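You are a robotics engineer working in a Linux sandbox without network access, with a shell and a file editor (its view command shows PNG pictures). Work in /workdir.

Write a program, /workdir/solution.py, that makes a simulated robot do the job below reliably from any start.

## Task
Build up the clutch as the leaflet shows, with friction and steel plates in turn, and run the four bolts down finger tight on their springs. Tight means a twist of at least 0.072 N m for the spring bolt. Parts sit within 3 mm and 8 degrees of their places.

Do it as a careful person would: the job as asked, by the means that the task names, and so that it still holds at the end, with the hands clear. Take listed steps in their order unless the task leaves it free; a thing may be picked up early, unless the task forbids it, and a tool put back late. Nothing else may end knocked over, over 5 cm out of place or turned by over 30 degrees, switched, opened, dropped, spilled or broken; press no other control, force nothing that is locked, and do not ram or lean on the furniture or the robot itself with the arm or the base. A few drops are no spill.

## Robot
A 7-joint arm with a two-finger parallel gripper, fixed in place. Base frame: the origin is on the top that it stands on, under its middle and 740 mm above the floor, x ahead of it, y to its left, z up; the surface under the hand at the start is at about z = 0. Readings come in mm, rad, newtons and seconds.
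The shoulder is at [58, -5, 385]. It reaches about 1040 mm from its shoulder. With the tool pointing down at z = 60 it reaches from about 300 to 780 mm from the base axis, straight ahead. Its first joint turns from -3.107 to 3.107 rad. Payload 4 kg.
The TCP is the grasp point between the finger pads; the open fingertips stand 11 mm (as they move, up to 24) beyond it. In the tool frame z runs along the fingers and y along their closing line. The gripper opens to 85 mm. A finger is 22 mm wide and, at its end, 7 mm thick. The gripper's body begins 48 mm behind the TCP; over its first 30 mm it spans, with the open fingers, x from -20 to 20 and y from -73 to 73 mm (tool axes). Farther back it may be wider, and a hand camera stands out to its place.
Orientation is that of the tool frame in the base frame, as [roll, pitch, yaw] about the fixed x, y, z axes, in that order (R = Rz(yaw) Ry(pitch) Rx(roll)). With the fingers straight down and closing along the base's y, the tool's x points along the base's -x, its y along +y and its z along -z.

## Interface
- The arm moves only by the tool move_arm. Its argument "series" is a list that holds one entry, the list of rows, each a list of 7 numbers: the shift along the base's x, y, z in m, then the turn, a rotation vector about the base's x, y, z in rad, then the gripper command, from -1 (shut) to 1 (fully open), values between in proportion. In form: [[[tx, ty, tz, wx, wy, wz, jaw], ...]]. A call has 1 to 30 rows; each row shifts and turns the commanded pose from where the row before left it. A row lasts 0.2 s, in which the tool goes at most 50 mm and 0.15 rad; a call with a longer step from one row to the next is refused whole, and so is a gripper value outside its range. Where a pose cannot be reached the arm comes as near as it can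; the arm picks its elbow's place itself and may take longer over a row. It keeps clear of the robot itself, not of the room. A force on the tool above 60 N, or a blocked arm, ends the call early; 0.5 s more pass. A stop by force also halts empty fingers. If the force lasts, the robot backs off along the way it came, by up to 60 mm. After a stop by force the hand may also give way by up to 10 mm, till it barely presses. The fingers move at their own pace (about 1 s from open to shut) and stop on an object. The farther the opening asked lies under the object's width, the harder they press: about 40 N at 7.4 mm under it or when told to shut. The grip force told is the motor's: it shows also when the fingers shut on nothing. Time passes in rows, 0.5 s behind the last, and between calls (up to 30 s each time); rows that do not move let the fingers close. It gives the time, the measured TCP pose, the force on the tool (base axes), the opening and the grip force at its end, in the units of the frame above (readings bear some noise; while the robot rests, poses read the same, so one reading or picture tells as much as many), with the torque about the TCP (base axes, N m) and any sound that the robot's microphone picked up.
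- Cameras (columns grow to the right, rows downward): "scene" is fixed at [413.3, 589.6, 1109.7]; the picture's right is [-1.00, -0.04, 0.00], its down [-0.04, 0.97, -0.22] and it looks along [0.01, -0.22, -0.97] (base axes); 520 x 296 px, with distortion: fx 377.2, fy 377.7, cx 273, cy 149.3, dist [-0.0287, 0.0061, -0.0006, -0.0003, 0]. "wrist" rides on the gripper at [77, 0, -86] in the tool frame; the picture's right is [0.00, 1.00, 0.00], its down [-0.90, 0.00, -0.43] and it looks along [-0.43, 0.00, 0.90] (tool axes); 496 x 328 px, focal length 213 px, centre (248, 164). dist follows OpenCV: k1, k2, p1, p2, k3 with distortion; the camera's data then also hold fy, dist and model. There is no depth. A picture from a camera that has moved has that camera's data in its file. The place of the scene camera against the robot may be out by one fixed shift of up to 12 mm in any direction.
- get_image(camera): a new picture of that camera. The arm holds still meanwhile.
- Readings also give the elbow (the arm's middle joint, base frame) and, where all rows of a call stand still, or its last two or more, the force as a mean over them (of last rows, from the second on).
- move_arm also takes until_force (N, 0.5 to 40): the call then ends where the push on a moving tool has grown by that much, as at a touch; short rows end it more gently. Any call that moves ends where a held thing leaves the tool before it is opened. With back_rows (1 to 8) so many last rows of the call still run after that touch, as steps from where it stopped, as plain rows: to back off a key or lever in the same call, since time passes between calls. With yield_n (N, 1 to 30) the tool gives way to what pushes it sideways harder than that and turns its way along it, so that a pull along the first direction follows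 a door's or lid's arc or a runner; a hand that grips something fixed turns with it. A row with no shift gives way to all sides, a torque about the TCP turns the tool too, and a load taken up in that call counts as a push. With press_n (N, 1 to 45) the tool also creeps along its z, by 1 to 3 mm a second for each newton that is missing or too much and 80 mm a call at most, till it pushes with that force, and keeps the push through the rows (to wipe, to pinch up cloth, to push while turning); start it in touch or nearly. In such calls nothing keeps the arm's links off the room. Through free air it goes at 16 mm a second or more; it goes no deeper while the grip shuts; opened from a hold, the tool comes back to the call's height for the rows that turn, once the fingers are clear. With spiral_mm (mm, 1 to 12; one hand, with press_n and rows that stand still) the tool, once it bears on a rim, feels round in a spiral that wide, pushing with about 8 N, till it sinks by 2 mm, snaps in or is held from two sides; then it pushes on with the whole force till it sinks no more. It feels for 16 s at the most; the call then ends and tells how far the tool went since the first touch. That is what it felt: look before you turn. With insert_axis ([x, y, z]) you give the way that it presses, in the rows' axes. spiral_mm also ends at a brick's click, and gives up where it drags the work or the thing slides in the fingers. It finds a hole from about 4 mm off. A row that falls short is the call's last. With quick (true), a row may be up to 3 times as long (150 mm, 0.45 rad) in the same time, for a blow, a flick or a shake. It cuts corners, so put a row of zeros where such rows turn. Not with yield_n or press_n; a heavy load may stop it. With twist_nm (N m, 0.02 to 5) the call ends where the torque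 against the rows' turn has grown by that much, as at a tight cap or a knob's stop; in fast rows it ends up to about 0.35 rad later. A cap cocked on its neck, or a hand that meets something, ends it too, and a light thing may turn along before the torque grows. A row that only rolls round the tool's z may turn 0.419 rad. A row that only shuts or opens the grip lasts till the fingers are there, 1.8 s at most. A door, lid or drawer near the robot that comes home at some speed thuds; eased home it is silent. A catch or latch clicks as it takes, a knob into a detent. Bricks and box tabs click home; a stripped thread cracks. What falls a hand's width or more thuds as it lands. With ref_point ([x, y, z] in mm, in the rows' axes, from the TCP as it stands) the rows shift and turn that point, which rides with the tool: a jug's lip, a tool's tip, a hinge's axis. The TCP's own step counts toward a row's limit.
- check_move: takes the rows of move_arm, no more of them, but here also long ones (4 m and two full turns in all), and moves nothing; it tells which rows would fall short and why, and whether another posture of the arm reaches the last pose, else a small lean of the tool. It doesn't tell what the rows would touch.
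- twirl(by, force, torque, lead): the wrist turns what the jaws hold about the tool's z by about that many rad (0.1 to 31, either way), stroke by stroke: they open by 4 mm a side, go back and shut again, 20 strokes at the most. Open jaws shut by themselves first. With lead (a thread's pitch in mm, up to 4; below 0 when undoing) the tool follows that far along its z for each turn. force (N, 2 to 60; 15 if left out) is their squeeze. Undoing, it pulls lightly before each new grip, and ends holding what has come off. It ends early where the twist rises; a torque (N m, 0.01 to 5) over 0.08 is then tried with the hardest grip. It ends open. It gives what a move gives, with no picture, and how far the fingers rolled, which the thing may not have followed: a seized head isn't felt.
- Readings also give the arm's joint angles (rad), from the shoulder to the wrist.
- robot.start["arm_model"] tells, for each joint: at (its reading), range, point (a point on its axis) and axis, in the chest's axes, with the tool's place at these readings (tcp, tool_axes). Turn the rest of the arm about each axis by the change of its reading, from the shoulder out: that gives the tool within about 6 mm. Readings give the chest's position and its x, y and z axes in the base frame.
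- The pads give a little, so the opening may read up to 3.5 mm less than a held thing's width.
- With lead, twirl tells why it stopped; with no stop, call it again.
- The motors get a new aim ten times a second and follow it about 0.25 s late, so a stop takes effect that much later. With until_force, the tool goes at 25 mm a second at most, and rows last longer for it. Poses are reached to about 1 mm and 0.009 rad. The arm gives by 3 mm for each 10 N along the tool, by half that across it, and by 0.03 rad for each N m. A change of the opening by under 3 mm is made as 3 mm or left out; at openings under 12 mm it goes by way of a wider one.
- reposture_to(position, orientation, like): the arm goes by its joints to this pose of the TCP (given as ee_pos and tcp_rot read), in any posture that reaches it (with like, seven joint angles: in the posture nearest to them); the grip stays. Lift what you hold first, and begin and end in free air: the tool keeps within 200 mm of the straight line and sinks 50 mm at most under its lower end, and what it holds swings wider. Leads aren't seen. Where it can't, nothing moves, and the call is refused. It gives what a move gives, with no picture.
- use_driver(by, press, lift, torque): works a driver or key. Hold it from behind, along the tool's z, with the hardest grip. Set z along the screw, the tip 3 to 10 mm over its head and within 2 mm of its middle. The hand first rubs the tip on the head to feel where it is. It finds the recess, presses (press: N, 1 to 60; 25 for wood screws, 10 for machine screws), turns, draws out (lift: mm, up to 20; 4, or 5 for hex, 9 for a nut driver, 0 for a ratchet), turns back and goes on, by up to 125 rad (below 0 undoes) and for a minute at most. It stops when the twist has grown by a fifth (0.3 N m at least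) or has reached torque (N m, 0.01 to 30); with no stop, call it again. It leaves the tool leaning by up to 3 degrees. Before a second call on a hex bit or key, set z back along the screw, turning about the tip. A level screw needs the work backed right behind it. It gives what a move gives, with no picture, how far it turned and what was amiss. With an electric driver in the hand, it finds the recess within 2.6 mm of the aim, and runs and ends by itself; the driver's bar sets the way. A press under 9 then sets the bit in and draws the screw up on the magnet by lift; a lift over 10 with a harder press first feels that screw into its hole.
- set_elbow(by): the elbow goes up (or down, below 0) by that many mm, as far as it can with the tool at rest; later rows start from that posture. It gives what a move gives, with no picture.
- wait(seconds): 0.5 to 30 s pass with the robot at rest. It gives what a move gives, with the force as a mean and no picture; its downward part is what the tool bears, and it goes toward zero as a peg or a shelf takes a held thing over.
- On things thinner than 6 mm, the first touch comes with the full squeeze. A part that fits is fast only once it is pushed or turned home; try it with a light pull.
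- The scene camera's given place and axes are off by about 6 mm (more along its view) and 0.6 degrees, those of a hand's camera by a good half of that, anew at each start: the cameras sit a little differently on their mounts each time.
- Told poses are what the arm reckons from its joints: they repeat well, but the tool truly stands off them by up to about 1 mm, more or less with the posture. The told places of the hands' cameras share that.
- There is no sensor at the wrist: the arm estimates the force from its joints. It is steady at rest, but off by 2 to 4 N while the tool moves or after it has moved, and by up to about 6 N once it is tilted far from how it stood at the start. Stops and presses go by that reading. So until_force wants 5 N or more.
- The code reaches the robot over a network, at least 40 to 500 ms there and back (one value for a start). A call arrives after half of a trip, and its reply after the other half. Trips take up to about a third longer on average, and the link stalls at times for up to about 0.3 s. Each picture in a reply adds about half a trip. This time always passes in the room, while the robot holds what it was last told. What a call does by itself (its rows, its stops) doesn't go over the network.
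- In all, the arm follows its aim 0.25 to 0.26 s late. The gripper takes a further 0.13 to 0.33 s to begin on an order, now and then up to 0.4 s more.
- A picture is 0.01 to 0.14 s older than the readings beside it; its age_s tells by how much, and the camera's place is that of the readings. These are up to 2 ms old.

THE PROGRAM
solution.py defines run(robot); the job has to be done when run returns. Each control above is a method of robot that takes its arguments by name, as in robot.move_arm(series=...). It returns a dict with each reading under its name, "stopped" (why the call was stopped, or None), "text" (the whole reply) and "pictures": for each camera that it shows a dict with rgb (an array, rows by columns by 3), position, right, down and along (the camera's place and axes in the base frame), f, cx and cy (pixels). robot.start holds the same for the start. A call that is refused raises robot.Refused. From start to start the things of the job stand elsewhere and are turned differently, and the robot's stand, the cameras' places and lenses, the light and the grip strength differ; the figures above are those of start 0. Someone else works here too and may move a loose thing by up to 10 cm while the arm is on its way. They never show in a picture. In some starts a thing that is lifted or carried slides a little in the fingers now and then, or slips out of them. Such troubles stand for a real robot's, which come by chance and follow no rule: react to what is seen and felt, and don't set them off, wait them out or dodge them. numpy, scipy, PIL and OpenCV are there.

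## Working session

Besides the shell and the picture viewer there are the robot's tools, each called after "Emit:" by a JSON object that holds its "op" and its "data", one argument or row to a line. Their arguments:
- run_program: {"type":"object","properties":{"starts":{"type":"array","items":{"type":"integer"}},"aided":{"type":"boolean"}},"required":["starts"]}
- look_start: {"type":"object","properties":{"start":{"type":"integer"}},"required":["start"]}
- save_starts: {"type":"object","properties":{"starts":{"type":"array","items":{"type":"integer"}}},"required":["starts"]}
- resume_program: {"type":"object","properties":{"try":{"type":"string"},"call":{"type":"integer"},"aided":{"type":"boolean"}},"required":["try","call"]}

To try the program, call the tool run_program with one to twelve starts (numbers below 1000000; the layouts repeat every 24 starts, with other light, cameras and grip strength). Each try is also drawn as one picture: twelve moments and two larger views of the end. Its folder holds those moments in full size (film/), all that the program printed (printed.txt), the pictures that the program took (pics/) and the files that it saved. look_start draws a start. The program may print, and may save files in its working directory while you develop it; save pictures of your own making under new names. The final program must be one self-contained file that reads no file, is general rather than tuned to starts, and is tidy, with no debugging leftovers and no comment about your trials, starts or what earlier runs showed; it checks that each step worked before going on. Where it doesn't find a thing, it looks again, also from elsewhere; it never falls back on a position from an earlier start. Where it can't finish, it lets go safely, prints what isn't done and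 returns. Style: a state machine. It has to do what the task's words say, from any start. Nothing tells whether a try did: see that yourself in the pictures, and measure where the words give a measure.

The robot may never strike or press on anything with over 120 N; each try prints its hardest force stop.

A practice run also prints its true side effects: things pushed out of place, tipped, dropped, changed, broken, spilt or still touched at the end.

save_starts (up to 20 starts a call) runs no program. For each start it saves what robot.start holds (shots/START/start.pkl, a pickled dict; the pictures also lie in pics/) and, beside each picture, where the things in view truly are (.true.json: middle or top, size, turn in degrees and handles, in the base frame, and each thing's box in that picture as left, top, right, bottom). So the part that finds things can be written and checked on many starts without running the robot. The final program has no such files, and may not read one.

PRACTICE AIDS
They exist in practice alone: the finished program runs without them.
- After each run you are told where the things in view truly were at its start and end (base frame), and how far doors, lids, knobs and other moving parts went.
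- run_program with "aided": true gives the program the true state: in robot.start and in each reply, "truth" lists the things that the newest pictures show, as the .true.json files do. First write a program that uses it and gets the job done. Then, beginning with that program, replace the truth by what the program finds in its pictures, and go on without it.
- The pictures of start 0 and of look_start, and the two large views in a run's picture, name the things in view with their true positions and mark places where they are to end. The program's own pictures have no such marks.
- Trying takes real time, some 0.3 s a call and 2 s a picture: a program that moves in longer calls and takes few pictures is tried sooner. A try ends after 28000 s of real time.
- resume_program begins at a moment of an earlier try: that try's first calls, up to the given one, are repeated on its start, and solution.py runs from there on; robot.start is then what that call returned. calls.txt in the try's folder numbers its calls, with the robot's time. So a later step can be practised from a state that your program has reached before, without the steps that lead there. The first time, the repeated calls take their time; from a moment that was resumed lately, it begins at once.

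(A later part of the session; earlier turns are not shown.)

```bash
cd /workdir && cat src/a_base.py src/b_arm.py
```

```text
"""Builds up the clutch: seven plates, pressure plate, bearing, pin, springs and bolts.

The hand camera is calibrated on the clutch basket, every part is found by fitting its known
shape to pictures, and a state machine takes each part through find, pick, fit and check.
Lengths are in mm and angles in rad, in the robot's base frame unless said otherwise.
"""
import contextlib
import functools
import itertools
from dataclasses import dataclass, field, replace

import cv2
import numpy as np
from scipy import linalg, ndimage, optimize
from scipy.spatial.transform import Rotation

PI = np.pi
UP = np.array([0.0, 0.0, 1.0])
TURNS = np.arange(24) * PI / 12


class Trouble(Exception):
    """A step did not work; the state machine recovers and tries again."""


class NoWay(Trouble):
    """The arm cannot get there."""


class Dropped(Trouble):
    """The held part has left the fingers."""


# ---------------------------------------------------------------------------------------------
# Geometry
# ---------------------------------------------------------------------------------------------

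def vec(*values):
    return np.array(values, float)


def unit(v):
    return v / (np.linalg.norm(v, axis=-1, keepdims=True) + 1e-12)


def wrap(angle, period=2 * PI):
    return (angle + period / 2) % period - period / 2


def heading(angle):
    return np.stack([np.cos(angle), np.sin(angle), np.zeros_like(angle, float)], -1)


def bearing_of(v):
    return np.arctan2(v[..., 1], v[..., 0])


def flat_distance(a, b):
    return np.linalg.norm((np.asarray(a)[..., :2] - np.asarray(b)[..., :2]), axis=-1)


def rot(rotvec):
    return Rotation.from_rotvec(rotvec).as_matrix()


def rotvec_of(matrix):
    return Rotation.from_matrix(matrix).as_rotvec()


def rot_z(angle):
    c, s = np.cos(angle), np.sin(angle)
    return np.array([[c, -s, 0], [s, c, 0], [0, 0, 1.0]])


def rot_y(angle):
    c, s = np.cos(angle), np.sin(angle)
    return np.array([[c, 0, s], [0, 1.0, 0], [-s, 0, c]])


def swing(a, b):
    """The shortest rotation that takes direction a to direction b."""
    axis = np.cross(a, b)
    if np.linalg.norm(axis) < 1e-9:
        return np.eye(3) if a @ b > 0 else rot(PI * unit(np.cross(a, [0.6, 0.8, 0.1])))
    return rot(unit(axis) * np.arctan2(np.linalg.norm(axis), a @ b))


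def angle_between(a, b):
    """The angle of the rotation that takes one orientation to the other."""
    return float(np.arccos(np.clip((np.sum(a * b) - 1) / 2, -1, 1)))


def tool_down(yaw):
    """Fingers straight down, with the hand camera looking toward the bearing yaw."""
    return rot_z(yaw) @ np.diag([-1.0, 1.0, -1.0])


@dataclass
class Pose:
    p: np.ndarray
    R: np.ndarray = field(default_factory=lambda: np.eye(3))

    def __call__(self, points):
        return np.asarray(points, float) @ self.R.T + self.p

    def __matmul__(self, other):
        return Pose(self(other.p), self.R @ other.R)

    def local(self, points):
        return (np.asarray(points, float) - self.p) @ self.R

    def shifted(self, by):
        return Pose(self.p + by, self.R)

    def nudged(self, by):
        """Shifted by the first three numbers and turned in place by the last three."""
        return Pose(self.p + by[:3], rot(by[3:6]) @ self.R)

    def offset_from(self, other):
        return np.r_[self.p - other.p, rotvec_of(self.R @ other.R.T)]

    def turned(self, angle):
        """Turned about its own z."""
        return Pose(self.p, self.R @ rot_z(angle))

    @property
    def inverse(self):
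        return Pose(-self.R.T @ self.p, self.R.T)

    @property
    def axis(self):
        return self.R[:, 2]

    @property
    def tilt(self):
        return float(np.arccos(np.clip(self.R[2, 2], -1, 1)))

    @property
    def yaw(self):
        return float(np.arctan2(self.R[1, 0] - self.R[0, 1], self.R[0, 0] + self.R[1, 1]))


def level(x, y, z=0.0, yaw=0.0):
    return Pose(vec(x, y, z), rot_z(yaw))


@dataclass
class Box:
    pose: Pose
    half: tuple

    def distance(self, points):
        d = np.abs(self.pose.local(points)) - self.half
        return np.linalg.norm(np.maximum(d, 0), axis=-1) + np.minimum(d.max(-1), 0)

    def pieces(self):
        return [self.pose(np.array(list(itertools.product((-1, 1), repeat=3))) * self.half)]


@dataclass
class Tube:
    """A cylinder about its pose's z, from low to high, hollow if it has a bore."""
    pose: Pose
    radius: float
    low: float
    high: float
    bore: float = -1e3

    def distance(self, points):
        q = self.pose.local(points)
        r = np.hypot(q[..., 0], q[..., 1])
        a = np.maximum(r - self.radius, self.bore - r)
        b = np.maximum(q[..., 2] - self.high, self.low - q[..., 2])
        return np.hypot(np.maximum(a, 0), np.maximum(b, 0)) + np.minimum(np.maximum(a, b), 0)

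    def pieces(self):
        """The corner points of convex pieces that make it up."""
        turn = heading(np.arange(25) * PI / 12)
        rings = self.pose([r * turn + z * UP for r in (self.radius, max(self.bore, 0))
                           for z in (self.low, self.high)])
        if self.bore < 0:
            return [rings[:2, :24].reshape(-1, 3)]
        return [rings[:, k:k + 2].reshape(-1, 3) for k in range(24)]


@dataclass
class Shrunk:
    solid: object
    by: float

    def distance(self, points):
        return self.solid.distance(points) + self.by


class Clutter:
    """Low things of no known shape: the marked cells of a level grid, up to a height."""

    def __init__(self, corner, cell, marked, height):
        self.corner, self.cell, self.height = corner, cell, height
        self.gap = cell * (ndimage.distance_transform_edt(~marked) - 0.5 if marked.any()
                           else np.full(marked.shape, 1e3))

    def distance(self, points):
        cells = np.moveaxis((points[..., 1::-1] - self.corner[1::-1]) / self.cell, -1, 0)
        aside = ndimage.map_coordinates(self.gap, cells, order=1, cval=1e3)
        above = points[..., 2] - self.height
        return np.where(above > 0, np.hypot(np.maximum(aside, 0), above), aside)


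def clearance(solids, points, radii=0.0, table=True):
    """The least gap between balls and the solids, taken over the points' last axis."""
    gap = points[..., 2] if table else np.full(points.shape[:-1], 1e3)
    for solid in solids:
        gap = np.minimum(gap, solid.distance(points))
    return (gap - radii).min(-1)


# ---------------------------------------------------------------------------------------------
# The arm and its hand
# ---------------------------------------------------------------------------------------------

SHOULDER = vec(60, 0, 385)
UPPER_ARM, FOREARM, WRIST = 420.8, 314.3, 309.5
JOINT_LOW = vec(-2.9, -2.1, -2.9, 0.28, -2.75, -1.88, -2.8)
JOINT_HIGH = vec(2.9, 2.1, 2.9, 2.42, 2.75, 1.88, 2.8)
STEP_MM, STEP_RAD = 1.0, np.radians(0.5)          # the arm takes its orders in these steps
STAND = [Box(level(15, 47, 82), (108, 176, 22)), Tube(level(15, 0), 112, 0, 70),
         Tube(level(60, 0), 50, 0, 300), Tube(level(-55, 172), 28, 0, 1200)]
BODY_BALLS = np.array(
    [(0, 0, -72, 33), (0, 0, -105, 42), (0, 0, -140, 44), (0, 0, -180, 44), (0, 0, -225, 46),
     (0, 0, -270, 48), (0, 0, -310, 54), (79, 0, -102, 23), (52, 0, -122, 18),
     (-42, 0, -95, 20), (-42, 0, -120, 20), (52, -28, -152, 28), (52, 28, -152, 28)], float)


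def finger_reach(opening):
    """How far the fingertips stand beyond the TCP."""
    return float(np.interp(opening, [12, 25, 42, 64, 85], [24.2, 23.9, 22.1, 17.8, 11.0]))


@functools.lru_cache(maxsize=64)
def finger_points(opening):
    """Points on the skin of both fingers, in the tool frame."""
    tip = finger_reach(opening)
    return np.array([(x, side * (opening / 2 + y * np.interp(back, [9, 12, 38], [7, 10.5, 14])), tip - back)
                     for back in (0, 3, 6, 9, 12, 16, 20, 26, 32, 38) for x in np.linspace(-11, 11, 7)
                     for y in (0, 0.5, 1) for side in (-1, 1)])


def hand_balls(opening):
    """Balls (x, y, z, radius) that cover the hand behind the finger pads."""
    root, half = finger_reach(opening) - 38, opening / 2
    links = [(x, side * y, z, 10) for x in (-8, 8) for side in (-1, 1) for y, z in
             ((half + 9, root - 4), (half + 21, root - 2), (half / 2 + 12, root - 22),
              (half / 2 + 34, root - 18), (half / 2 + 43, -50), (half / 3 + 30, -62))]
    return np.vstack([links, BODY_BALLS])


def posture(pose, swivel=0.0):
    """Both sets of joint angles that reach a pose with the elbow swung aside by swivel."""
    line = pose.p - WRIST * pose.axis - SHOULDER
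    span = np.linalg.norm(line)
    if not 200 < span < UPPER_ARM + FOREARM - 1:
        return []
    along = line / span
    above = unit(UP - along * along[2])
    side = vec(along[1], -along[0], 0) / np.hypot(along[0], along[1])
    foot = (span ** 2 + UPPER_ARM ** 2 - FOREARM ** 2) / (2 * span)
    elbow = foot * along + np.sqrt(UPPER_ARM ** 2 - foot ** 2) * (
        np.cos(swivel) * above + np.sin(swivel) * side)
    q1, q2 = np.arctan2(elbow[1], elbow[0]), np.arccos(elbow[2] / UPPER_ARM)
    frame = rot_z(q1) @ rot_y(q2)
    fore = (line - elbow) @ frame / FOREARM
    q3, q4 = -np.arctan2(fore[1], fore[0]), np.arccos(np.clip(fore[2], -1, 1))
    m = (frame @ rot_z(-q3) @ rot_y(q4)).T @ pose.R
    q5, q6 = -np.arctan2(m[1, 2], m[0, 2]), np.arccos(np.clip(m[2, 2], -1, 1))
    q7 = PI - np.arctan2(m[2, 1], -m[2, 0])
    return [wrap(vec(q1, q2, q3, q4, q5, q6, q7)),
            wrap(vec(q1, q2, q3, q4, q5 + PI, -q6, q7 + PI))]


def postures(pose):
    """Usable joint angles for a pose, each with a cost for how awkward it is, best first."""
    found = []
    for swivel in (0.0, -0.35, 0.35, -0.7, 0.7):
        for q in posture(pose, swivel):
            room = np.minimum(q - JOINT_LOW, JOINT_HIGH - q)
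            if room.min() > 0:
                cost = (abs(swivel) + 0.1 * abs(q[4]) + 2 * max(0, 0.25 - abs(q[5]))
                        + 1.5 * np.maximum(0, vec(0.2, 0.2, 0.2, 0.12, 0.6, 0.2, 0.6) - room).sum())
                found.append((cost, q))
    return sorted(found, key=lambda item: item[0])


class Arm:
    """Moves the hand, keeps the latest readings and plans paths round known solids."""

    def __init__(self, robot, solids):
        self.robot, self.solids = robot, solids
        self.reading = robot.start
        self.jaw = min(1.0, self.opening / 42.5 - 1)
        self.load = None                     # balls that cover the held part, in the tool frame
        model = robot.start["arm_model"]
        chest = Pose(vec(*robot.start["chest position"]), np.array(robot.start["chest axes"]).T)
        self.rest = vec(*model["at"])
        self.pivots = chest(model["point"])
        self.axes = unit(np.array(model["axis"]) @ chest.R.T)
        self.rest_pose = self.pose

    @property
    def pose(self):
        return Pose(vec(*self.reading["ee_pos"]),
                    Rotation.from_euler("xyz", self.reading["tcp_rot"]).as_matrix())

    @property
    def joints(self):
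        return vec(*self.reading["joint angles"])

    @property
    def opening(self):
        return float(self.reading["grip_width"])

    @property
    def force(self):
        return vec(*self.reading["contact_force"])

    @property
    def stopped(self):
        return self.reading["stopped"] or ""

    def call(self, control, **arguments):
        try:
            self.reading = getattr(self.robot, control)(**arguments)
        except self.robot.Refused as refusal:
            raise NoWay(f"{control} was refused: {refusal}") from refusal
        if "held thing left" in self.stopped:
            self.reading = {**self.reading, "stopped": None}
            if self.load is not None:
                self.load = None
                raise Dropped("the part slipped out of the fingers")
        return self.reading

    # -- planning

    def forward(self, joints):
        """TCP places, tool axes, elbows and wrists for rows of joint angles."""
        R, t, marks = np.eye(3), np.zeros(3), []
        for k, (pivot, axis) in enumerate(zip(self.pivots, self.axes)):
            marks.append(R @ pivot + t)
            R = R @ rot(np.outer(joints[:, k] - self.rest[k], axis))
            t = marks[-1] - R @ pivot
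        return R @ self.rest_pose.p + t, R @ self.rest_pose.R, marks[3], marks[5]

    def refine(self, q, pose):
        """Moves joint angles of the ideal arm onto the real one's for the same pose."""
        for _ in range(4):
            p, R, _, _ = self.forward(np.vstack([q, q + 1e-4 * np.eye(7)]))
            miss = np.hstack([p - pose.p, 300 * rotvec_of(R @ pose.R.T)])
            slope = (miss[1:] - miss[0]).T / 1e-4
            q = q - slope.T @ np.linalg.solve(slope @ slope.T + 100 * np.eye(6), miss[0])
        return q

    def link_gap(self, joints, solids):
        _, _, elbow, wrist = self.forward(np.atleast_2d(joints))
        share = np.linspace(0, 1, 8)[:, None, None]
        balls = np.concatenate([elbow + share[:6] * (SHOULDER - elbow),
                                elbow + share * (wrist - elbow)])
        return clearance(solids, balls.reshape(-1, 3), 52.0)

    def hand_gaps(self, p, R, solids, opening=None):
        """The gaps between the hand with its load and the solids, at rows of tool poses."""
        opening = self.opening if opening is None else opening
        tip, half = finger_reach(opening), opening / 2
        balls = [hand_balls(opening),
                 [(0, side * (half + 4), tip - back, 13) for side in (-1, 1) for back in (9, 25)]]
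        balls = np.vstack(balls + ([] if self.load is None else [self.load]))
        return clearance(solids, p[:, None] + np.einsum("nij,kj->nki", R, balls[:, :3]), balls[:, 3])

    def way_is_clear(self, marks, solids):
        """Whether straight ways through joint angles keep a gap, which may shrink toward the ends."""
        path = np.vstack([np.linspace(a, b, 3 + int(np.abs(b - a).max() / 0.03))
                          for a, b in zip(marks, marks[1:])])
        p, R, _, _ = self.forward(path)
        gaps = self.hand_gaps(p, R, solids)
        needed = np.full(len(path), 24.0)
        for end in (0, -1):
            least = min(gaps[end] - 3, gaps[end] / 2 + 1)
            least = np.minimum(least + 0.5 * np.linalg.norm(p - p[end], axis=1), max(least, 3))
            needed = np.minimum(needed, least + 0.15 * flat_distance(p, p[end]))
        links = min(18, self.link_gap(path[[0, -1]], solids) - 3)
        return (gaps > needed).all() and self.link_gap(path, solids) > links

    def choose(self, pose, solids, near):
        """The cost and joint angles of the best posture for a pose, or None."""
        ranked = sorted(((cost + 0.12 * np.abs(q - near).max(), q) for cost, q in postures(pose)),
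                        key=lambda item: item[0])
        return next(((cost, q) for cost, q in ranked if self.link_gap(q, solids) > 12), None)

    def raised(self, pose, height, solids, near):
        """Joint angles for a pose above the given one, drawn in or out to be in reach."""
        outward = unit((pose.p - SHOULDER) * [1, 1, 0])
        for shift in (0, -50, 50, -100, 100, -180):
            via = pose.shifted(UP * max(0, height - pose.p[2]) + shift * outward)
            for q in sorted((q for _, q in postures(via)), key=lambda q: np.abs(q - near).sum()):
                if self.link_gap(q, solids) > 12:
                    return self.refine(q, via)
        return None

    def routes(self, pose, goal, solids):
        """Lists of joint angles that lead to a pose, the lower and more direct ones first."""
        yield [goal]
        for height in (110, 150, 200, 260, 340, 420):
            first = self.raised(self.pose, height, solids, self.joints)
            last = self.raised(pose, height, solids, goal)
            if first is not None and last is not None:
                yield from ([last, goal], [first, goal], [first, last, goal])
                middle = (first + last) / 2
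                p, R, _, _ = self.forward(middle[None])
                between = self.raised(Pose(p[0], R[0]), height, solids, middle)
                if between is not None:
                    yield [first, between, last, goal]
        for height, lean in itertools.product((150, 260), (0, 0.4, 0.8)):
            first = self.refine(self.joints, self.pose.shifted(UP * max(0, height - self.pose.p[2])))
            last = self.raised(pose, height, solids, goal)
            if last is not None and (first > JOINT_LOW).all() and (first < JOINT_HIGH).all():
                yield [first] + [first - lean * np.eye(7)[1]] * (lean > 0) + [last, goal]

    # -- moving

    def travel(self, pose):
        """Goes to a pose in free air by the joints, clear of all that is known."""
        solids = self.solids()
        best = self.choose(pose, solids, self.joints)
        if best is None:
            raise NoWay("a pose is out of reach")
        goal = self.refine(best[1], pose)
        for route in self.routes(pose, goal, solids):
            marks = [self.joints] + route
            if self.way_is_clear(marks, solids) and all(
                    self.follow(a, b, pose if b is goal else None, solids) for a, b in zip(marks, marks[1:])):
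                return
        raise NoWay("no clear way to a pose")

    def follow(self, start, end, pose, solids, splits=4):
        """Runs the joints from start to end; tells whether the arm could do that.

        The way is halved where it bends far from a straight line, or where the robot refuses it.
        """
        if np.abs(self.joints - start).max() > 0.25:
            start = self.joints
            if not self.way_is_clear([start, end], solids):
                return False
        p, R, _, _ = self.forward(np.linspace(start, end, 9))
        if (np.linalg.norm(p - np.linspace(p[0], p[-1], 9), axis=1).max() < 150
                and p[:, 2].min() > min(p[0, 2], p[-1, 2]) - 35):
            if self.reposture(pose or Pose(p[-1], R[-1]), end):
                return True
            if not splits:
                return self.trace(start, end, pose)
            splits -= 1
        middle = (start + end) / 2
        return (self.follow(start, middle, None, solids, splits)
                and self.follow(middle, end, pose, solids, splits))

    def reposture(self, pose, joints):
        """Goes to a pose by the joints; tells whether the robot took the order."""
        try:
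            self.call("reposture_to", position=pose.p.tolist(), like=joints.tolist(),
                      orientation=Rotation.from_matrix(pose.R).as_euler("xyz").tolist())
        except NoWay:
            return False
        if "near the robot" in self.stopped:
            raise NoWay("the arm has halted short of its own body")
        if self.stopped or np.linalg.norm(self.pose.p - pose.p) > 15:
            raise Trouble(f"the arm did not arrive: {self.stopped}")
        return True

    def trace(self, start, end, pose):
        """Takes the tool by rows along the way that it would go with the joints; tells if it could."""
        p, R, _, _ = self.forward(np.linspace(start, end, 300))
        rows, last = [], self.pose
        for k, via in enumerate(map(Pose, p, R)):
            step = via.offset_from(last)
            if np.linalg.norm(step[:3]) > 36 or np.linalg.norm(step[3:]) > 0.11 or k == len(p) - 1:
                rows, last = rows + [[*(step[:3] / 1000), *step[3:], self.jaw]], via
        for first in range(0, len(rows), 30):
            if self.robot.check_move(series=[rows[first:first + 30]]).get("would fall short"):
                return False
            self.call("move_arm", series=[rows[first:first + 30]])
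            if self.stopped:
                raise Trouble(f"a move was stopped: {self.stopped}")
        if np.linalg.norm(self.pose.p - last.p) > 15:
            return False
        self.line(pose or last)
        return True

    def rows_to(self, pose, pace):
        """Rows of whole steps along the straight line to a pose, pace mm each at most."""
        shift, turn = pose.p - self.pose.p, rotvec_of(pose.R @ self.pose.R.T)
        count = int(np.ceil(max(1, np.linalg.norm(shift) / pace, np.linalg.norm(turn) / 0.13)))
        steps = np.r_[[STEP_MM] * 3, [STEP_RAD] * 3]
        marks = np.round(np.outer(np.arange(count + 1) / count, np.r_[shift, turn]) / steps) * steps
        return [[*(row[:3] / 1000), *row[3:], self.jaw] for row in np.diff(marks, axis=0)]

    def line(self, pose, pace=35.0, touch=None):
        """Goes straight to a pose. With touch it stops at that force and tells if it did."""
        extra = {} if touch is None else {"until_force": touch}
        for _ in range(3):
            rows = self.rows_to(pose, pace)
            self.call("move_arm", series=[rows[:30]], **extra)
            if self.stopped and touch is None:
                raise Trouble(f"a move was stopped: {self.stopped}")
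            if self.stopped or np.linalg.norm(self.pose.p - pose.p) < 8:
                return bool(self.stopped)
        raise Trouble("a move fell short")

    def settle(self, pose, pace=35.0):
        """Goes straight to a pose and trims the last step off the error."""
        for _ in range(3):
            self.call("move_arm", series=[self.rows_to(pose, pace) + self.still(1)])
            if self.stopped:
                raise Trouble(f"a move was stopped: {self.stopped}")
            if (np.abs(self.pose.p - pose.p).max() < 0.7 * STEP_MM
                    and np.abs(rotvec_of(pose.R @ self.pose.R.T)).max() < 0.8 * STEP_RAD):
                return
        if np.linalg.norm(self.pose.p - pose.p) > 4:
            raise Trouble("a move fell short")

    def lower(self, pose, force):
        """Goes down to a pose, or till a touch is felt twice at one height; returns how far short."""
        short = np.inf
        while self.line(pose, 5, touch=force):
            before, short = short, self.pose.p[2] - pose.p[2]
            if short < 1.5 or before - short < 1.5:
                break
        return self.pose.p[2] - pose.p[2]

    def lift(self, height):
        self.line(self.pose.shifted(UP * height))

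    def leave_stand(self):
        """Draws the held part out from under the edge of the robot's stand."""
        top = STAND[0]
        shifts = np.outer(np.arange(0, 90, 10), unit((self.pose.p - top.pose.p) * [1, 1, 0]))
        balls = self.pose(self.load[:, :3]) * [1, 1, 0] + top.pose.p[2] * UP
        gaps = clearance([top], balls + shifts[:, None], self.load[:, 3])
        if gaps[0] < 5:
            self.line(self.pose.shifted(shifts[(gaps > 10).argmax()]))

    def still(self, count):
        return [[0, 0, 0, 0, 0, 0, self.jaw]] * count

    def set_jaws(self, opening):
        self.jaw = float(np.clip(opening / 42.5 - 1, -1, 1))
        self.call("move_arm", series=[self.still(1)])

    def open_wide(self):
        """Opens the jaws fully, first rising as far as that needs."""
        if self.opening < 80:
            places = self.pose.p + np.outer(np.arange(0, 120, 10), UP)
            gaps = self.hand_gaps(places, np.array([self.pose.R] * len(places)), self.solids(), 85.0)
            if gaps[0] <= 0:
                self.line(Pose(places[(gaps > 0).argmax()], self.pose.R))
            self.set_jaws(85)
```

```bash
cd /workdir && cat src/f_bench.py src/g_eyes.py
```

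```text
# ---------------------------------------------------------------------------------------------
# What is known of the bench
# ---------------------------------------------------------------------------------------------

STATION_HALF = 490.0                         # from the basket to the next work place, either way


def basket_solids(pose):
    corners = [Tube(pose @ level(66 * x, 60 * y), 6.5, 0, 12.5) for x in (-1, 1) for y in (-1, 1)]
    posts = [Tube(pose @ level(*post[:2]), 5.5, 0, POST_TOP) for post in POSTS]
    return [Box(pose, (*BASE_HALF, BASE_TOP + 1)), Tube(pose, GEAR_RADIUS, 0, 19),
            Tube(pose, 61.5, 0, FLANGE_TOP), Tube(pose, 61.5, 0, RIM_TOP, 58.9),
            Tube(pose, 44, 0, HUB_TOP)] + corners + posts


class Bench:
    """The fixed things and the parts. In the basket's frame the leaflet stands toward -y."""

    def __init__(self, headroom):
        self.basket = self.leaflet = self.block = None
        self.parts = []
        self.headroom = headroom             # the hand stays above this until the bench is known
        self.overview = []                   # pictures that show the whole station
        self.rests = []                      # places on the rails where rings have lain
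        self.empty = []                      # (kind, place) where a close look found no such part

    def loose(self, *kinds):
        return [part for part in self.parts if part.kind in (kinds or KINDS) and not part.fitted]

    def fitted(self, *kinds):
        return [part for part in self.parts if part.kind in (kinds or KINDS) and part.fitted]

    def missing(self, kind):
        return kind.count - sum(part.kind is kind for part in self.parts)

    def block_solid(self):
        return Box(self.block, (*BLOCK_HALF, BLOCK_TOP))

    def move_block(self, pose):
        """Takes note of a new place of the block, and of what stands on it."""
        for part in self.loose():
            on_block = self.block_solid().distance(part.middle - 20 * UP) < 0 and part.middle[2] > 15
            if on_block and not part.measured:
                part.pose = pose @ self.block.inverse @ part.pose
        self.block = pose

    def fixtures(self):
        found = basket_solids(self.basket)
        found.append(leaflet_solid(self.basket @ level(0, -150), 90) if self.leaflet is None
                     else leaflet_solid(self.leaflet))
        if self.block is not None:
            found.append(self.block_solid())
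            found += [Tube(self.block @ level(x, -23), 6, 0, 27) for x in (-92, -46, 0, 46)]
        return found

    def behind_leaflet(self):
        return Box(self.basket @ level(0, -845), (3000, 500, 3000))

    def surroundings(self):
        """Room that is kept clear: behind the leaflet, and over the neighbouring work places."""
        zones = [self.behind_leaflet()]
        for side in (-1, 1):
            zones += [Box(self.basket @ level(side * (start + 500), front - 500), (500, 500, height))
                      for start, front, height in ((STATION_HALF, 500, 25), (STATION_HALF, -30, 105),
                                                   (STATION_HALF + 120, -130, 290))]
        return zones

    def things(self, but=None):
        return self.fixtures() + [solid for part in self.parts if part is not but for solid in part.solids()]

    def obstacles(self, but=None):
        """All that the arm must not touch."""
        return STAND + self.surroundings() + self.things(but)

    def airspace(self, but=None):
        """The obstacles for free travel, with a layer over the bench for what is not known."""
        layer = Tube(level(*SHOULDER[:2]), 3000, 0, self.headroom, 200 if self.headroom > 150 else -1e3)
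        return [layer] + (STAND if self.basket is None else self.obstacles(but))

    def hiders(self, place, but=None):
        """The solids near a place that may hide it, shrunk a little so as not to hide too much."""
        return [Shrunk(solid, 0.7) for solid in self.things(but) if solid.distance(place) < 130]

    def clutch_hiders(self, but):
        """What stands up from the basket and may hide its edges or a part in it."""
        return basket_hiders(self.basket) + [Shrunk(solid, 0.7) for part in self.fitted()
                                             if part is not but and part.kind not in RINGS
                                             for solid in part.solids()]

    def alike(self, part):
        """The solids whose colour may be taken for that of a part."""
        kinds = (FRICTION, BOLT) if part.kind is PIN else (part.kind,)
        others = [other for other in self.parts if other.kind in kinds and other is not part
                  and other.measured and not (other.fitted and other.kind in RINGS)]
        solids = [solid for other in others for solid in other.solids()]
        return [self.block_solid()] * (part.kind is PIN) + solids

    def is_another(self, part, place):
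        """Whether a place found for a part is that of another of its sort."""
        sort = RINGS if part.kind in RINGS else (part.kind,)
        return any(other is not part and other.kind in sort and (other.measured or part.kind in RINGS)
                   and np.linalg.norm(other.middle - place) < 9 for other in self.parts)

    def candidates(self, kind, pictures):
        """Parts that the pictures suggest and that are not yet known, the likeliest first."""
        hiders = [Tube(self.basket, 61, 0, 40), Tube(self.basket, 61, 0, RIM_TOP, 59),
                  leaflet_solid(self.leaflet)]
        if kind in PLATES:
            found = spot_plates(kind, pictures, self.basket.p, STATION_HALF + 130)
        else:
            found = spot_small(kind, pictures, hiders, (4, 10, 18, 24, 33, 50, 70))
        if kind is BEARING:
            found.append((0.9, self.block((92, -23, 24))))
            for half, floor in ((260, 0), (85, BASE_TOP + 1), (55, PLATE_TOP)):
                found += spot_seal(pictures, self.basket.p, half, floor)
        apart = 40 if kind in PLATES else 14
        rivals = [part.middle for part in self.parts if part.kind is kind
                  or part.kind not in PLATES and kind not in PLATES]
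        if kind in RINGS:
            rivals += [self.basket.p] + [part.middle for part in self.loose(*RINGS)]
        rivals += [place for other, place in self.empty if other is kind]
        own, limit = (STATION_HALF, STATION_HALF + 100) if kind in PLATES else (240, STATION_HALF - 20)
        aside = [abs(self.basket.local(place)[0]) for _, place in found]
        taken = STAND + hiders + [self.behind_leaflet()]
        found = [(score - 0.3 * ramp(x, own, own + 100), place) for (score, place), x in zip(found, aside)
                 if x < limit and clearance(taken, place[None], table=False) > 0
                 and all(flat_distance(place, other) > apart for other in rivals)]
        ranked = []
        most = 9 if kind is BEARING else kind.count + 3
        for k in strongest([f[0] for f in found], np.array([f[1] for f in found]), apart, most, 0.2):
            score, place = found[k]
            part = Part(kind, Pose(place - kind.middle))
            if kind.circles is not None:
                near = sorted((picture for picture in pictures if picture.sees(place, hiders)),
                              key=lambda picture: np.linalg.norm(picture.camera.p - place))[:3]
                pose, share = fit_edges(kind, near, place, hiders) if near else (None, 0.0)
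                if share < 0.45:
                    continue
                score *= share ** 2
                part.pose = pose if kind in PLATES else part.pose
            ranked.append((score, part))
        return [part for _, part in sorted(ranked, key=lambda item: -item[0])]

    def take_stock(self, pictures, kinds=KINDS):
        """Adds the likeliest candidates for the parts that are missing, and returns them."""
        known = len(self.parts)
        for kind in kinds:
            if pictures and self.missing(kind):
                self.parts += self.candidates(kind, pictures)[:self.missing(kind)]
        return self.parts[known:]

    def floors(self, kind, place):
        """The heights of the level tops at a place on which a part may lie."""
        tops = [(Box(self.basket, (*BASE_HALF, 1)), BASE_TOP + 1), (self.block_solid(), BLOCK_TOP)]
        tops += [(Tube(self.basket, 50, 0, 1), PLATE_TOP)] * len(self.fitted(PRESSURE))
        return [0] + [RAIL_TOP] * (kind in PLATES) + [
            top for solid, top in tops if solid.distance(place * [1, 1, 0]) < 8]

    def has_room(self, pose):
        """Whether a plate could be at a pose without cutting through the fixed things."""
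        edges = [radius * heading(np.arange(72) * PI / 36) + UP for radius in (46, 55)]
        return clearance(self.fixtures(), pose(np.vstack(edges))) > -4

    def measure(self, part, pictures):
        """Fits a part to close pictures of its place; tells whether it is there."""
        kind, place = part.kind, part.middle
        hiders = self.hiders(place, part)
        if kind in PLATES:
            found = [(score, at) for score, at in spot_plates(kind, pictures, place, 120) if score > 0.2]
        else:
            found = spot_small(kind, pictures, hiders, np.arange(2, max(45, place[2] + 25), 3))
        found = [(score - flat_distance(at, place) / 150, at) for score, at in found
                 if flat_distance(at, place) < 25 and (kind in PLATES or not self.is_another(part, at))]
        spot = max(found, key=lambda item: item[0])[1] if found else place
        if kind.circles is None:
            pose, quality = fit_small(kind, pictures, spot, hiders, self.alike(part), self.floors(kind, spot))
        else:
            pose, quality = fit_edges(kind, pictures, spot, hiders, self.floors(kind, spot))
            if quality < 0.6 and found:
                unmoved = fit_edges(kind, pictures, place, hiders, self.floors(kind, place))
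                pose, quality = max((pose, quality), unmoved, key=lambda fit: fit[1])
            if kind in PLATES and flat_distance(pose.p, self.basket.p) < 70:
                quality = min(quality - 0.08, face_colour(kind, pictures, pose, self.clutch_hiders(part)))
                quality *= self.has_room(pose)
        note("measure", kind.name, len(pictures), quality, self.basket.local(pose(kind.middle)), np.degrees(pose.tilt))
        if quality > 0.52:
            part.pose, part.measured = pose, True
            on_rails = kind in RINGS and pose.p[2] == RAIL_TOP
            if on_rails and all(flat_distance(pose.p, rest) > 60 for rest in self.rests):
                self.rests.append(pose.p)
        return quality > 0.52

    def fit_aslant(self, part, pictures, rough):
        """A score and the pose for a plate that may lean on something or hang on the basket."""
        kind, hiders = part.kind, [Shrunk(solid, 1.5) for solid in self.fixtures()]
        pose, share = trim_flat(kind, pictures, rough, hiders)
        colour = face_colour(kind, pictures, pose, hiders)
        note("aslant", share, colour, self.basket.local(pose.p), np.degrees(pose.tilt), self.has_room(pose))
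        possible = colour > 0.6 and self.has_room(pose) and not self.is_another(part, pose(kind.middle))
        return share * colour * possible, pose

    def guess_aslant(self, part, pictures):
        """The few likeliest poses of such a plate near its place."""
        roughs = sweep_plate(part.kind, pictures, part.middle, basket_solids(self.basket), 14)
        scores, poses = zip(*(self.fit_aslant(part, pictures, rough) for rough in roughs))
        return [poses[k] for k in strongest(scores, np.array([pose.p for pose in poses]), 12, 3, 0.27)]

    def find_on_seat(self, part, pictures):
        """The pose of a part on or above the seat that it was put on, or None if it is not there."""
        kind = part.kind
        hiders = self.clutch_hiders(part)
        fits = [refit(kind, pictures, part.pose.shifted(rise * UP), freedoms((2, 2, 3, 0.05, 0.05, 0.03)),
                      hiders, self.alike(part), kind in (PIN, BOLT)) for rise in (0, 4, 9, 15, 24)]
        if kind is FRICTION:
            fits.append(fit_edges(kind, pictures, self.basket.p + (RIM_TOP + 1) * UP, hiders))
        if kind is BEARING:
            fits.append(fit_edges(kind, pictures, part.middle + 4 * UP, hiders))
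        pose, quality = max(fits, key=lambda fit: fit[1])
        note("seat", kind.name, quality, face_colour(kind, pictures, pose, hiders) if kind in PLATES else 0, pose.offset_from(part.pose))
        if kind in PLATES and face_colour(kind, pictures, pose, hiders) < 0.55:
            return None
        return pose if quality > (0.4 if kind in RINGS else 0.55 if kind is PRESSURE else 0.48) else None

    def clutter(self, pictures, place):
        """The low things near a place, such as rails, that are not among the known solids."""
        grid = Grid(place, 110, 1.5, 10)
        known = [solid for solid in self.things() if solid.distance(place) < 220]
        free = marked = np.zeros(grid.points.shape[:2], bool)
        for picture in pictures:
            seen = picture.at(picture.free * ~picture.cover(known, 2), grid.points) > 0.99
            other = picture.at(off_mat(picture), grid.points) > 0.5
            free, marked = free | seen & ~other, marked | seen & other
        marked = ndimage.binary_opening(marked & ~free, np.ones((2, 2)))
        return Clutter(grid.points[0, 0], grid.cell, marked, RAIL_TOP + 0.5)

    def free_spots(self, radius, near, but=None):
        """Places on the bare mat with room all round and in easy reach, the best first."""
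        grid = Grid(self.basket.p, STATION_HALF, 5.0, 0)
        other, seen = grid.mosaic(self.overview, off_mat)
        room = grid.cell * ndimage.distance_transform_edt(np.pad(seen & (other < 0.5), 1))[1:-1, 1:-1]
        places, room = grid.points[::2, ::2].reshape(-1, 3), room[::2, ::2].ravel()
        for part in self.loose():
            if part is not but:
                room = np.minimum(room, flat_distance(places, part.middle) - part.kind.radius - 5)
        tall = clearance(STAND + [leaflet_solid(self.leaflet), Tube(self.basket, 62, 0, 90)],
                         places[:, None] + 60 * UP, table=False)
        cost = (np.maximum(0, np.abs(flat_distance(places, SHOULDER) - 460) - 60) / 100
                + flat_distance(places, near) / 400 + np.maximum(0, 170 - tall) / 60
                + np.maximum(0, radius + 30 - room) / 40)
        return places[strongest(np.where(room > radius, -cost, -9), places, 70, 4, -8)]


# ---------------------------------------------------------------------------------------------
# Looking
# ---------------------------------------------------------------------------------------------

class Eyes:
    """Aims the hand camera, and fills the bench with what it sees."""

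    def __init__(self, arm, bench):
        self.arm, self.bench = arm, bench
        self.mount = NO_SHIFT                # where the hand camera is, from where it is told to be
        self.mat = None
        self.offsets = []                    # the camera's told places on the tool

    def snap(self):
        """A picture. The tool's pose comes from the camera's, as the last reading may be older."""
        data = self.arm.robot.get_image(camera="wrist")["pictures"]["wrist"]
        camera = told_camera(data)
        self.offsets.append((self.arm.pose.inverse @ camera).offset_from(CAMERA_ON_TOOL))
        tool = camera @ CAMERA_ON_TOOL.nudged(np.median(self.offsets, 0)).inverse
        return Picture(data, self.mount, tool, self.arm.opening, self.mat)

    @staticmethod
    def aim(target, distance, yaw, slant):
        """The tool's pose for a view toward yaw, slant off the vertical, clear of the fingers."""
        R = rot_z(yaw) @ rot_y(0.33 - slant) @ tool_down(0)
        sight = heading(yaw) * np.sin(slant) - UP * np.cos(slant)
        return Pose(target - distance * sight - R @ CAMERA_ON_TOOL.p, R)

    def look(self, target, distance, slant=0.2, yaw=None, hiders=(), unlike=()):
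        """Takes a picture of a place, from as near to the wished view as the arm can get.

        The view is not blocked by the hiders, and differs from those of the pictures in unlike.
        """
        arm, solids, views = self.arm, self.arm.solids(), []
        for way, lean, span in itertools.product(np.arange(16) * PI / 8 + (yaw or 0.0),
                                                 np.arange(-0.35, 1.0, 0.15), (1.0, 1.2, 1.5)):
            pose = self.aim(target, span * distance, way, lean)
            sight = unit(pose(CAMERA_ON_TOOL.p) - target)
            cost = 1.5 * abs(abs(lean) - slant) + 0.3 * (lean < 0) + 2.5 * (span - 1)
            cost += 0 if yaw is None else abs(wrap(way - yaw))
            cost += 0.15 * angle_between(pose.R, arm.pose.R)
            cost += sum(3 * max(0, 1.3 * slant - np.arccos(min(1, sight @ unit(other.camera.p - target))))
                        for other in unlike)
            views.append((cost, pose))
        way = np.linspace(0, 1, 40)[4:, None]
        ranked = []
        for cost, pose in sorted(views, key=lambda view: view[0]):
            if len(ranked) >= 4 and cost > min(item[0] for item in ranked):
                break
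            if (arm.hand_gaps(pose.p[None], pose.R[None], solids)[0] < 8 or 0 > clearance(
                    list(hiders) + STAND, target + way * (pose(CAMERA_ON_TOOL.p) - target), 6, False)):
                continue
            best = arm.choose(pose, solids, arm.joints)
            if best:
                ranked.append((cost + 0.5 * best[0], pose))
        for _, pose in sorted(ranked, key=lambda item: item[0])[:4]:
            try:
                arm.travel(pose)
            except NoWay:
                continue
            return self.snap()
        raise NoWay("no view of a place")

    def look_round(self, views):
        """Pictures for those of the views, given as arguments of look, that can be had."""
        pictures = []
        for view in views:
            try:
                pictures.append(self.look(*view))
            except NoWay:
                continue
        return pictures

    def find_basket(self, yaw):
        """Finds the basket and returns a picture of it from above."""
        scene = Picture(self.arm.robot.get_image(camera="scene")["pictures"]["scene"])
        places = [pose.p for pose in sorted(spot_baskets(scene), key=lambda pose: pose.p[0] < 150)]
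        places += [SHOULDER * [1, 1, 0] + 470 * heading(turn) for turn in (0, 0.6, -0.6, 1.2, -1.2)]
        for place in places:
            for picture in self.look_round([(place, 440, 0.1, yaw)]):
                basket = locate_basket(picture, place)
                if basket is None:
                    continue
                self.mat = mat_colour(picture, basket)
                picture.set_mat(self.mat)
                scene.set_mat(mat_colour(scene, basket))
                self.bench.basket = face_leaflet([picture, scene], basket)
                if self.bench.basket is not None:
                    return picture
        raise Trouble("the clutch basket was not found")

    def learn_station(self, yaw=None):
        """Finds the fixed things, and the error of the hand camera's mount by views of the basket."""
        bench = self.bench
        pictures = [self.find_basket(yaw)]
        bench.headroom = 110
        outward = bearing_of(bench.basket.p - SHOULDER)
        for height, distance, views in ((50, 300, ((0.45, 1), (0.45, -1), (0.45, 0))),
                                        (70, 190, ((0.5, 1), (0.5, -1), (0.5, 0), (0.1, 0)))):
            pictures += self.look_round((bench.basket.p + height * UP, distance, slant,
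                                         outward + side * PI / 2, bench.fixtures()[-1:])
                                        for slant, side in views)
            bench.basket, share, self.mount = calibrate(pictures, bench.basket, self.mount)
            bench.leaflet = locate_leaflet(pictures, bench.basket)
            bench.headroom = 90
        if share < 0.5:
            raise Trouble("the basket could not be measured")
        bench.overview = pictures + self.survey()
        bench.leaflet = locate_leaflet(bench.overview, bench.basket)
        if bench.leaflet is None:
            raise Trouble("the leaflet was not found")
        bench.block = locate_block(bench.overview, bench.basket.p, STATION_HALF, bench.fixtures())
        if bench.block is None:
            raise Trouble("the spring block was not found")
        bench.take_stock(bench.overview)
        bench.headroom = 24

    def survey(self, radius=300, turn=0.0):
        """Pictures of the whole station."""
        hiders = [leaflet_solid(self.bench.leaflet or self.bench.basket @ level(0, -158))]
        places = [self.bench.basket(radius * heading(turn + k * PI / 4)) for k in range(5)]
        if flat_distance(places[0], self.arm.pose.p) > flat_distance(places[-1], self.arm.pose.p):
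            places.reverse()
        return self.look_round((place, 400, 0.2, None, hiders) for place in places)

    def look_about(self, place):
        """Pictures from three sides of the bench round a place."""
        pictures, leaflet = [], [leaflet_solid(self.bench.leaflet)]
        for _ in range(3):
            pictures += self.look_round([(place, 270, 0.4, None, leaflet, pictures)])
        return pictures

    def follow_block(self):
        """Finds the block again, as it is light and may have been pushed."""
        bench = self.bench
        hiders = basket_solids(bench.basket) + [leaflet_solid(bench.leaflet)]
        pictures = self.look_round([(bench.block.p + BLOCK_TOP * UP, 280, 0.2, None, hiders)])
        pose, share = fit_outline(pictures, BLOCK_OUTLINE, bench.block, freedoms((3, 3, 0, 0, 0, 0.03)),
                                  (4, 3, 2, 1.5), lambda _: hiders)
        note("block", share, pose.offset_from(bench.block))
        if share < 0.5:
            pictures += self.survey()
            pose = locate_block(pictures, bench.basket.p, STATION_HALF, hiders) if pictures else None
            note("block anew", pose and pose.offset_from(bench.block))
        if pose is not None:
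            bench.move_block(pose)

    def inspect(self, part, yaw=None):
        """Measures a part in close pictures and returns them, or None if it is not there."""
        bench, pictures = self.bench, []
        distance, slant = (215, 0.35) if part.kind in PLATES else (165, 0.62)
        for count in (0, 2, 3, 2):
            hiders = bench.hiders(part.middle, part)
            blocking = [solid for solid in hiders if solid.distance(part.middle + 30 * UP) < 60]
            target = part.middle + 4 * UP
            while clearance(blocking, target[None] + 15 * UP, table=False) < 0:
                target = target + 10 * UP
            view = target, distance, slant, None if pictures else yaw
            pictures += (self.look_round([(*view, blocking, pictures)])
                         or [self.look(*view, [leaflet_solid(bench.leaflet)], pictures)])
            if count and bench.measure(part, pictures[-count:]):
                return pictures
        for guess in bench.guess_aslant(part, pictures) if part.kind in PLATES else ():
            pictures = []
            for side in (-0.6, 0.6):
                view = guess.p, 190, 0.25 + guess.tilt / 3, bearing_of(-guess.axis) + side
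                pictures += self.look_round([(*view, [leaflet_solid(bench.leaflet)], pictures)])
            score, pose = bench.fit_aslant(part, pictures, guess) if pictures else (0, None)
            if score > 0.3:
                part.pose, part.measured = pose, True
                return pictures
        return None

    def verify(self, part):
        """The pose of a part on or above its seat, or None. In doubt it takes a second look."""
        pictures, leaflet = [], [leaflet_solid(self.bench.leaflet)]
        for _ in range(2):
            for _ in range(2):
                pictures.append(self.look(part.middle, 170, 0.5, None, leaflet, pictures))
            pose = self.bench.find_on_seat(part, pictures[-2:])
            if part.sits_at(pose):
                break
        return pose

    def drift(self, picture, name, held):
        """How far the basket or the block seems shifted as the arm stands now."""
        bench = self.bench
        if name not in ("basket", "block"):
            return NO_SHIFT
        pose, outline = (bench.basket, BASKET_OUTLINE) if name == "basket" else (bench.block, BLOCK_OUTLINE)
        hiders = bench.clutch_hiders(held) + held.kind.solids(held.pose)
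        for span in (0, 24 if name == "block" else 6):
            start = slide_outline([picture], outline, pose, span, 1.5, lambda _: hiders)
            free = freedoms((2, 2, 2, 0, 0, 0.01 + span / 400))
            found, share = fit_outline([picture], outline, start, free, (3, 2, 1.5, 1.5), lambda _: hiders)
            note("drift", share, found.offset_from(pose))
            if share > 0.45:
                if span and name == "block":
                    bench.move_block(level(*found.p[:2], 0, found.yaw))
                return found @ pose.inverse
        return NO_SHIFT
```

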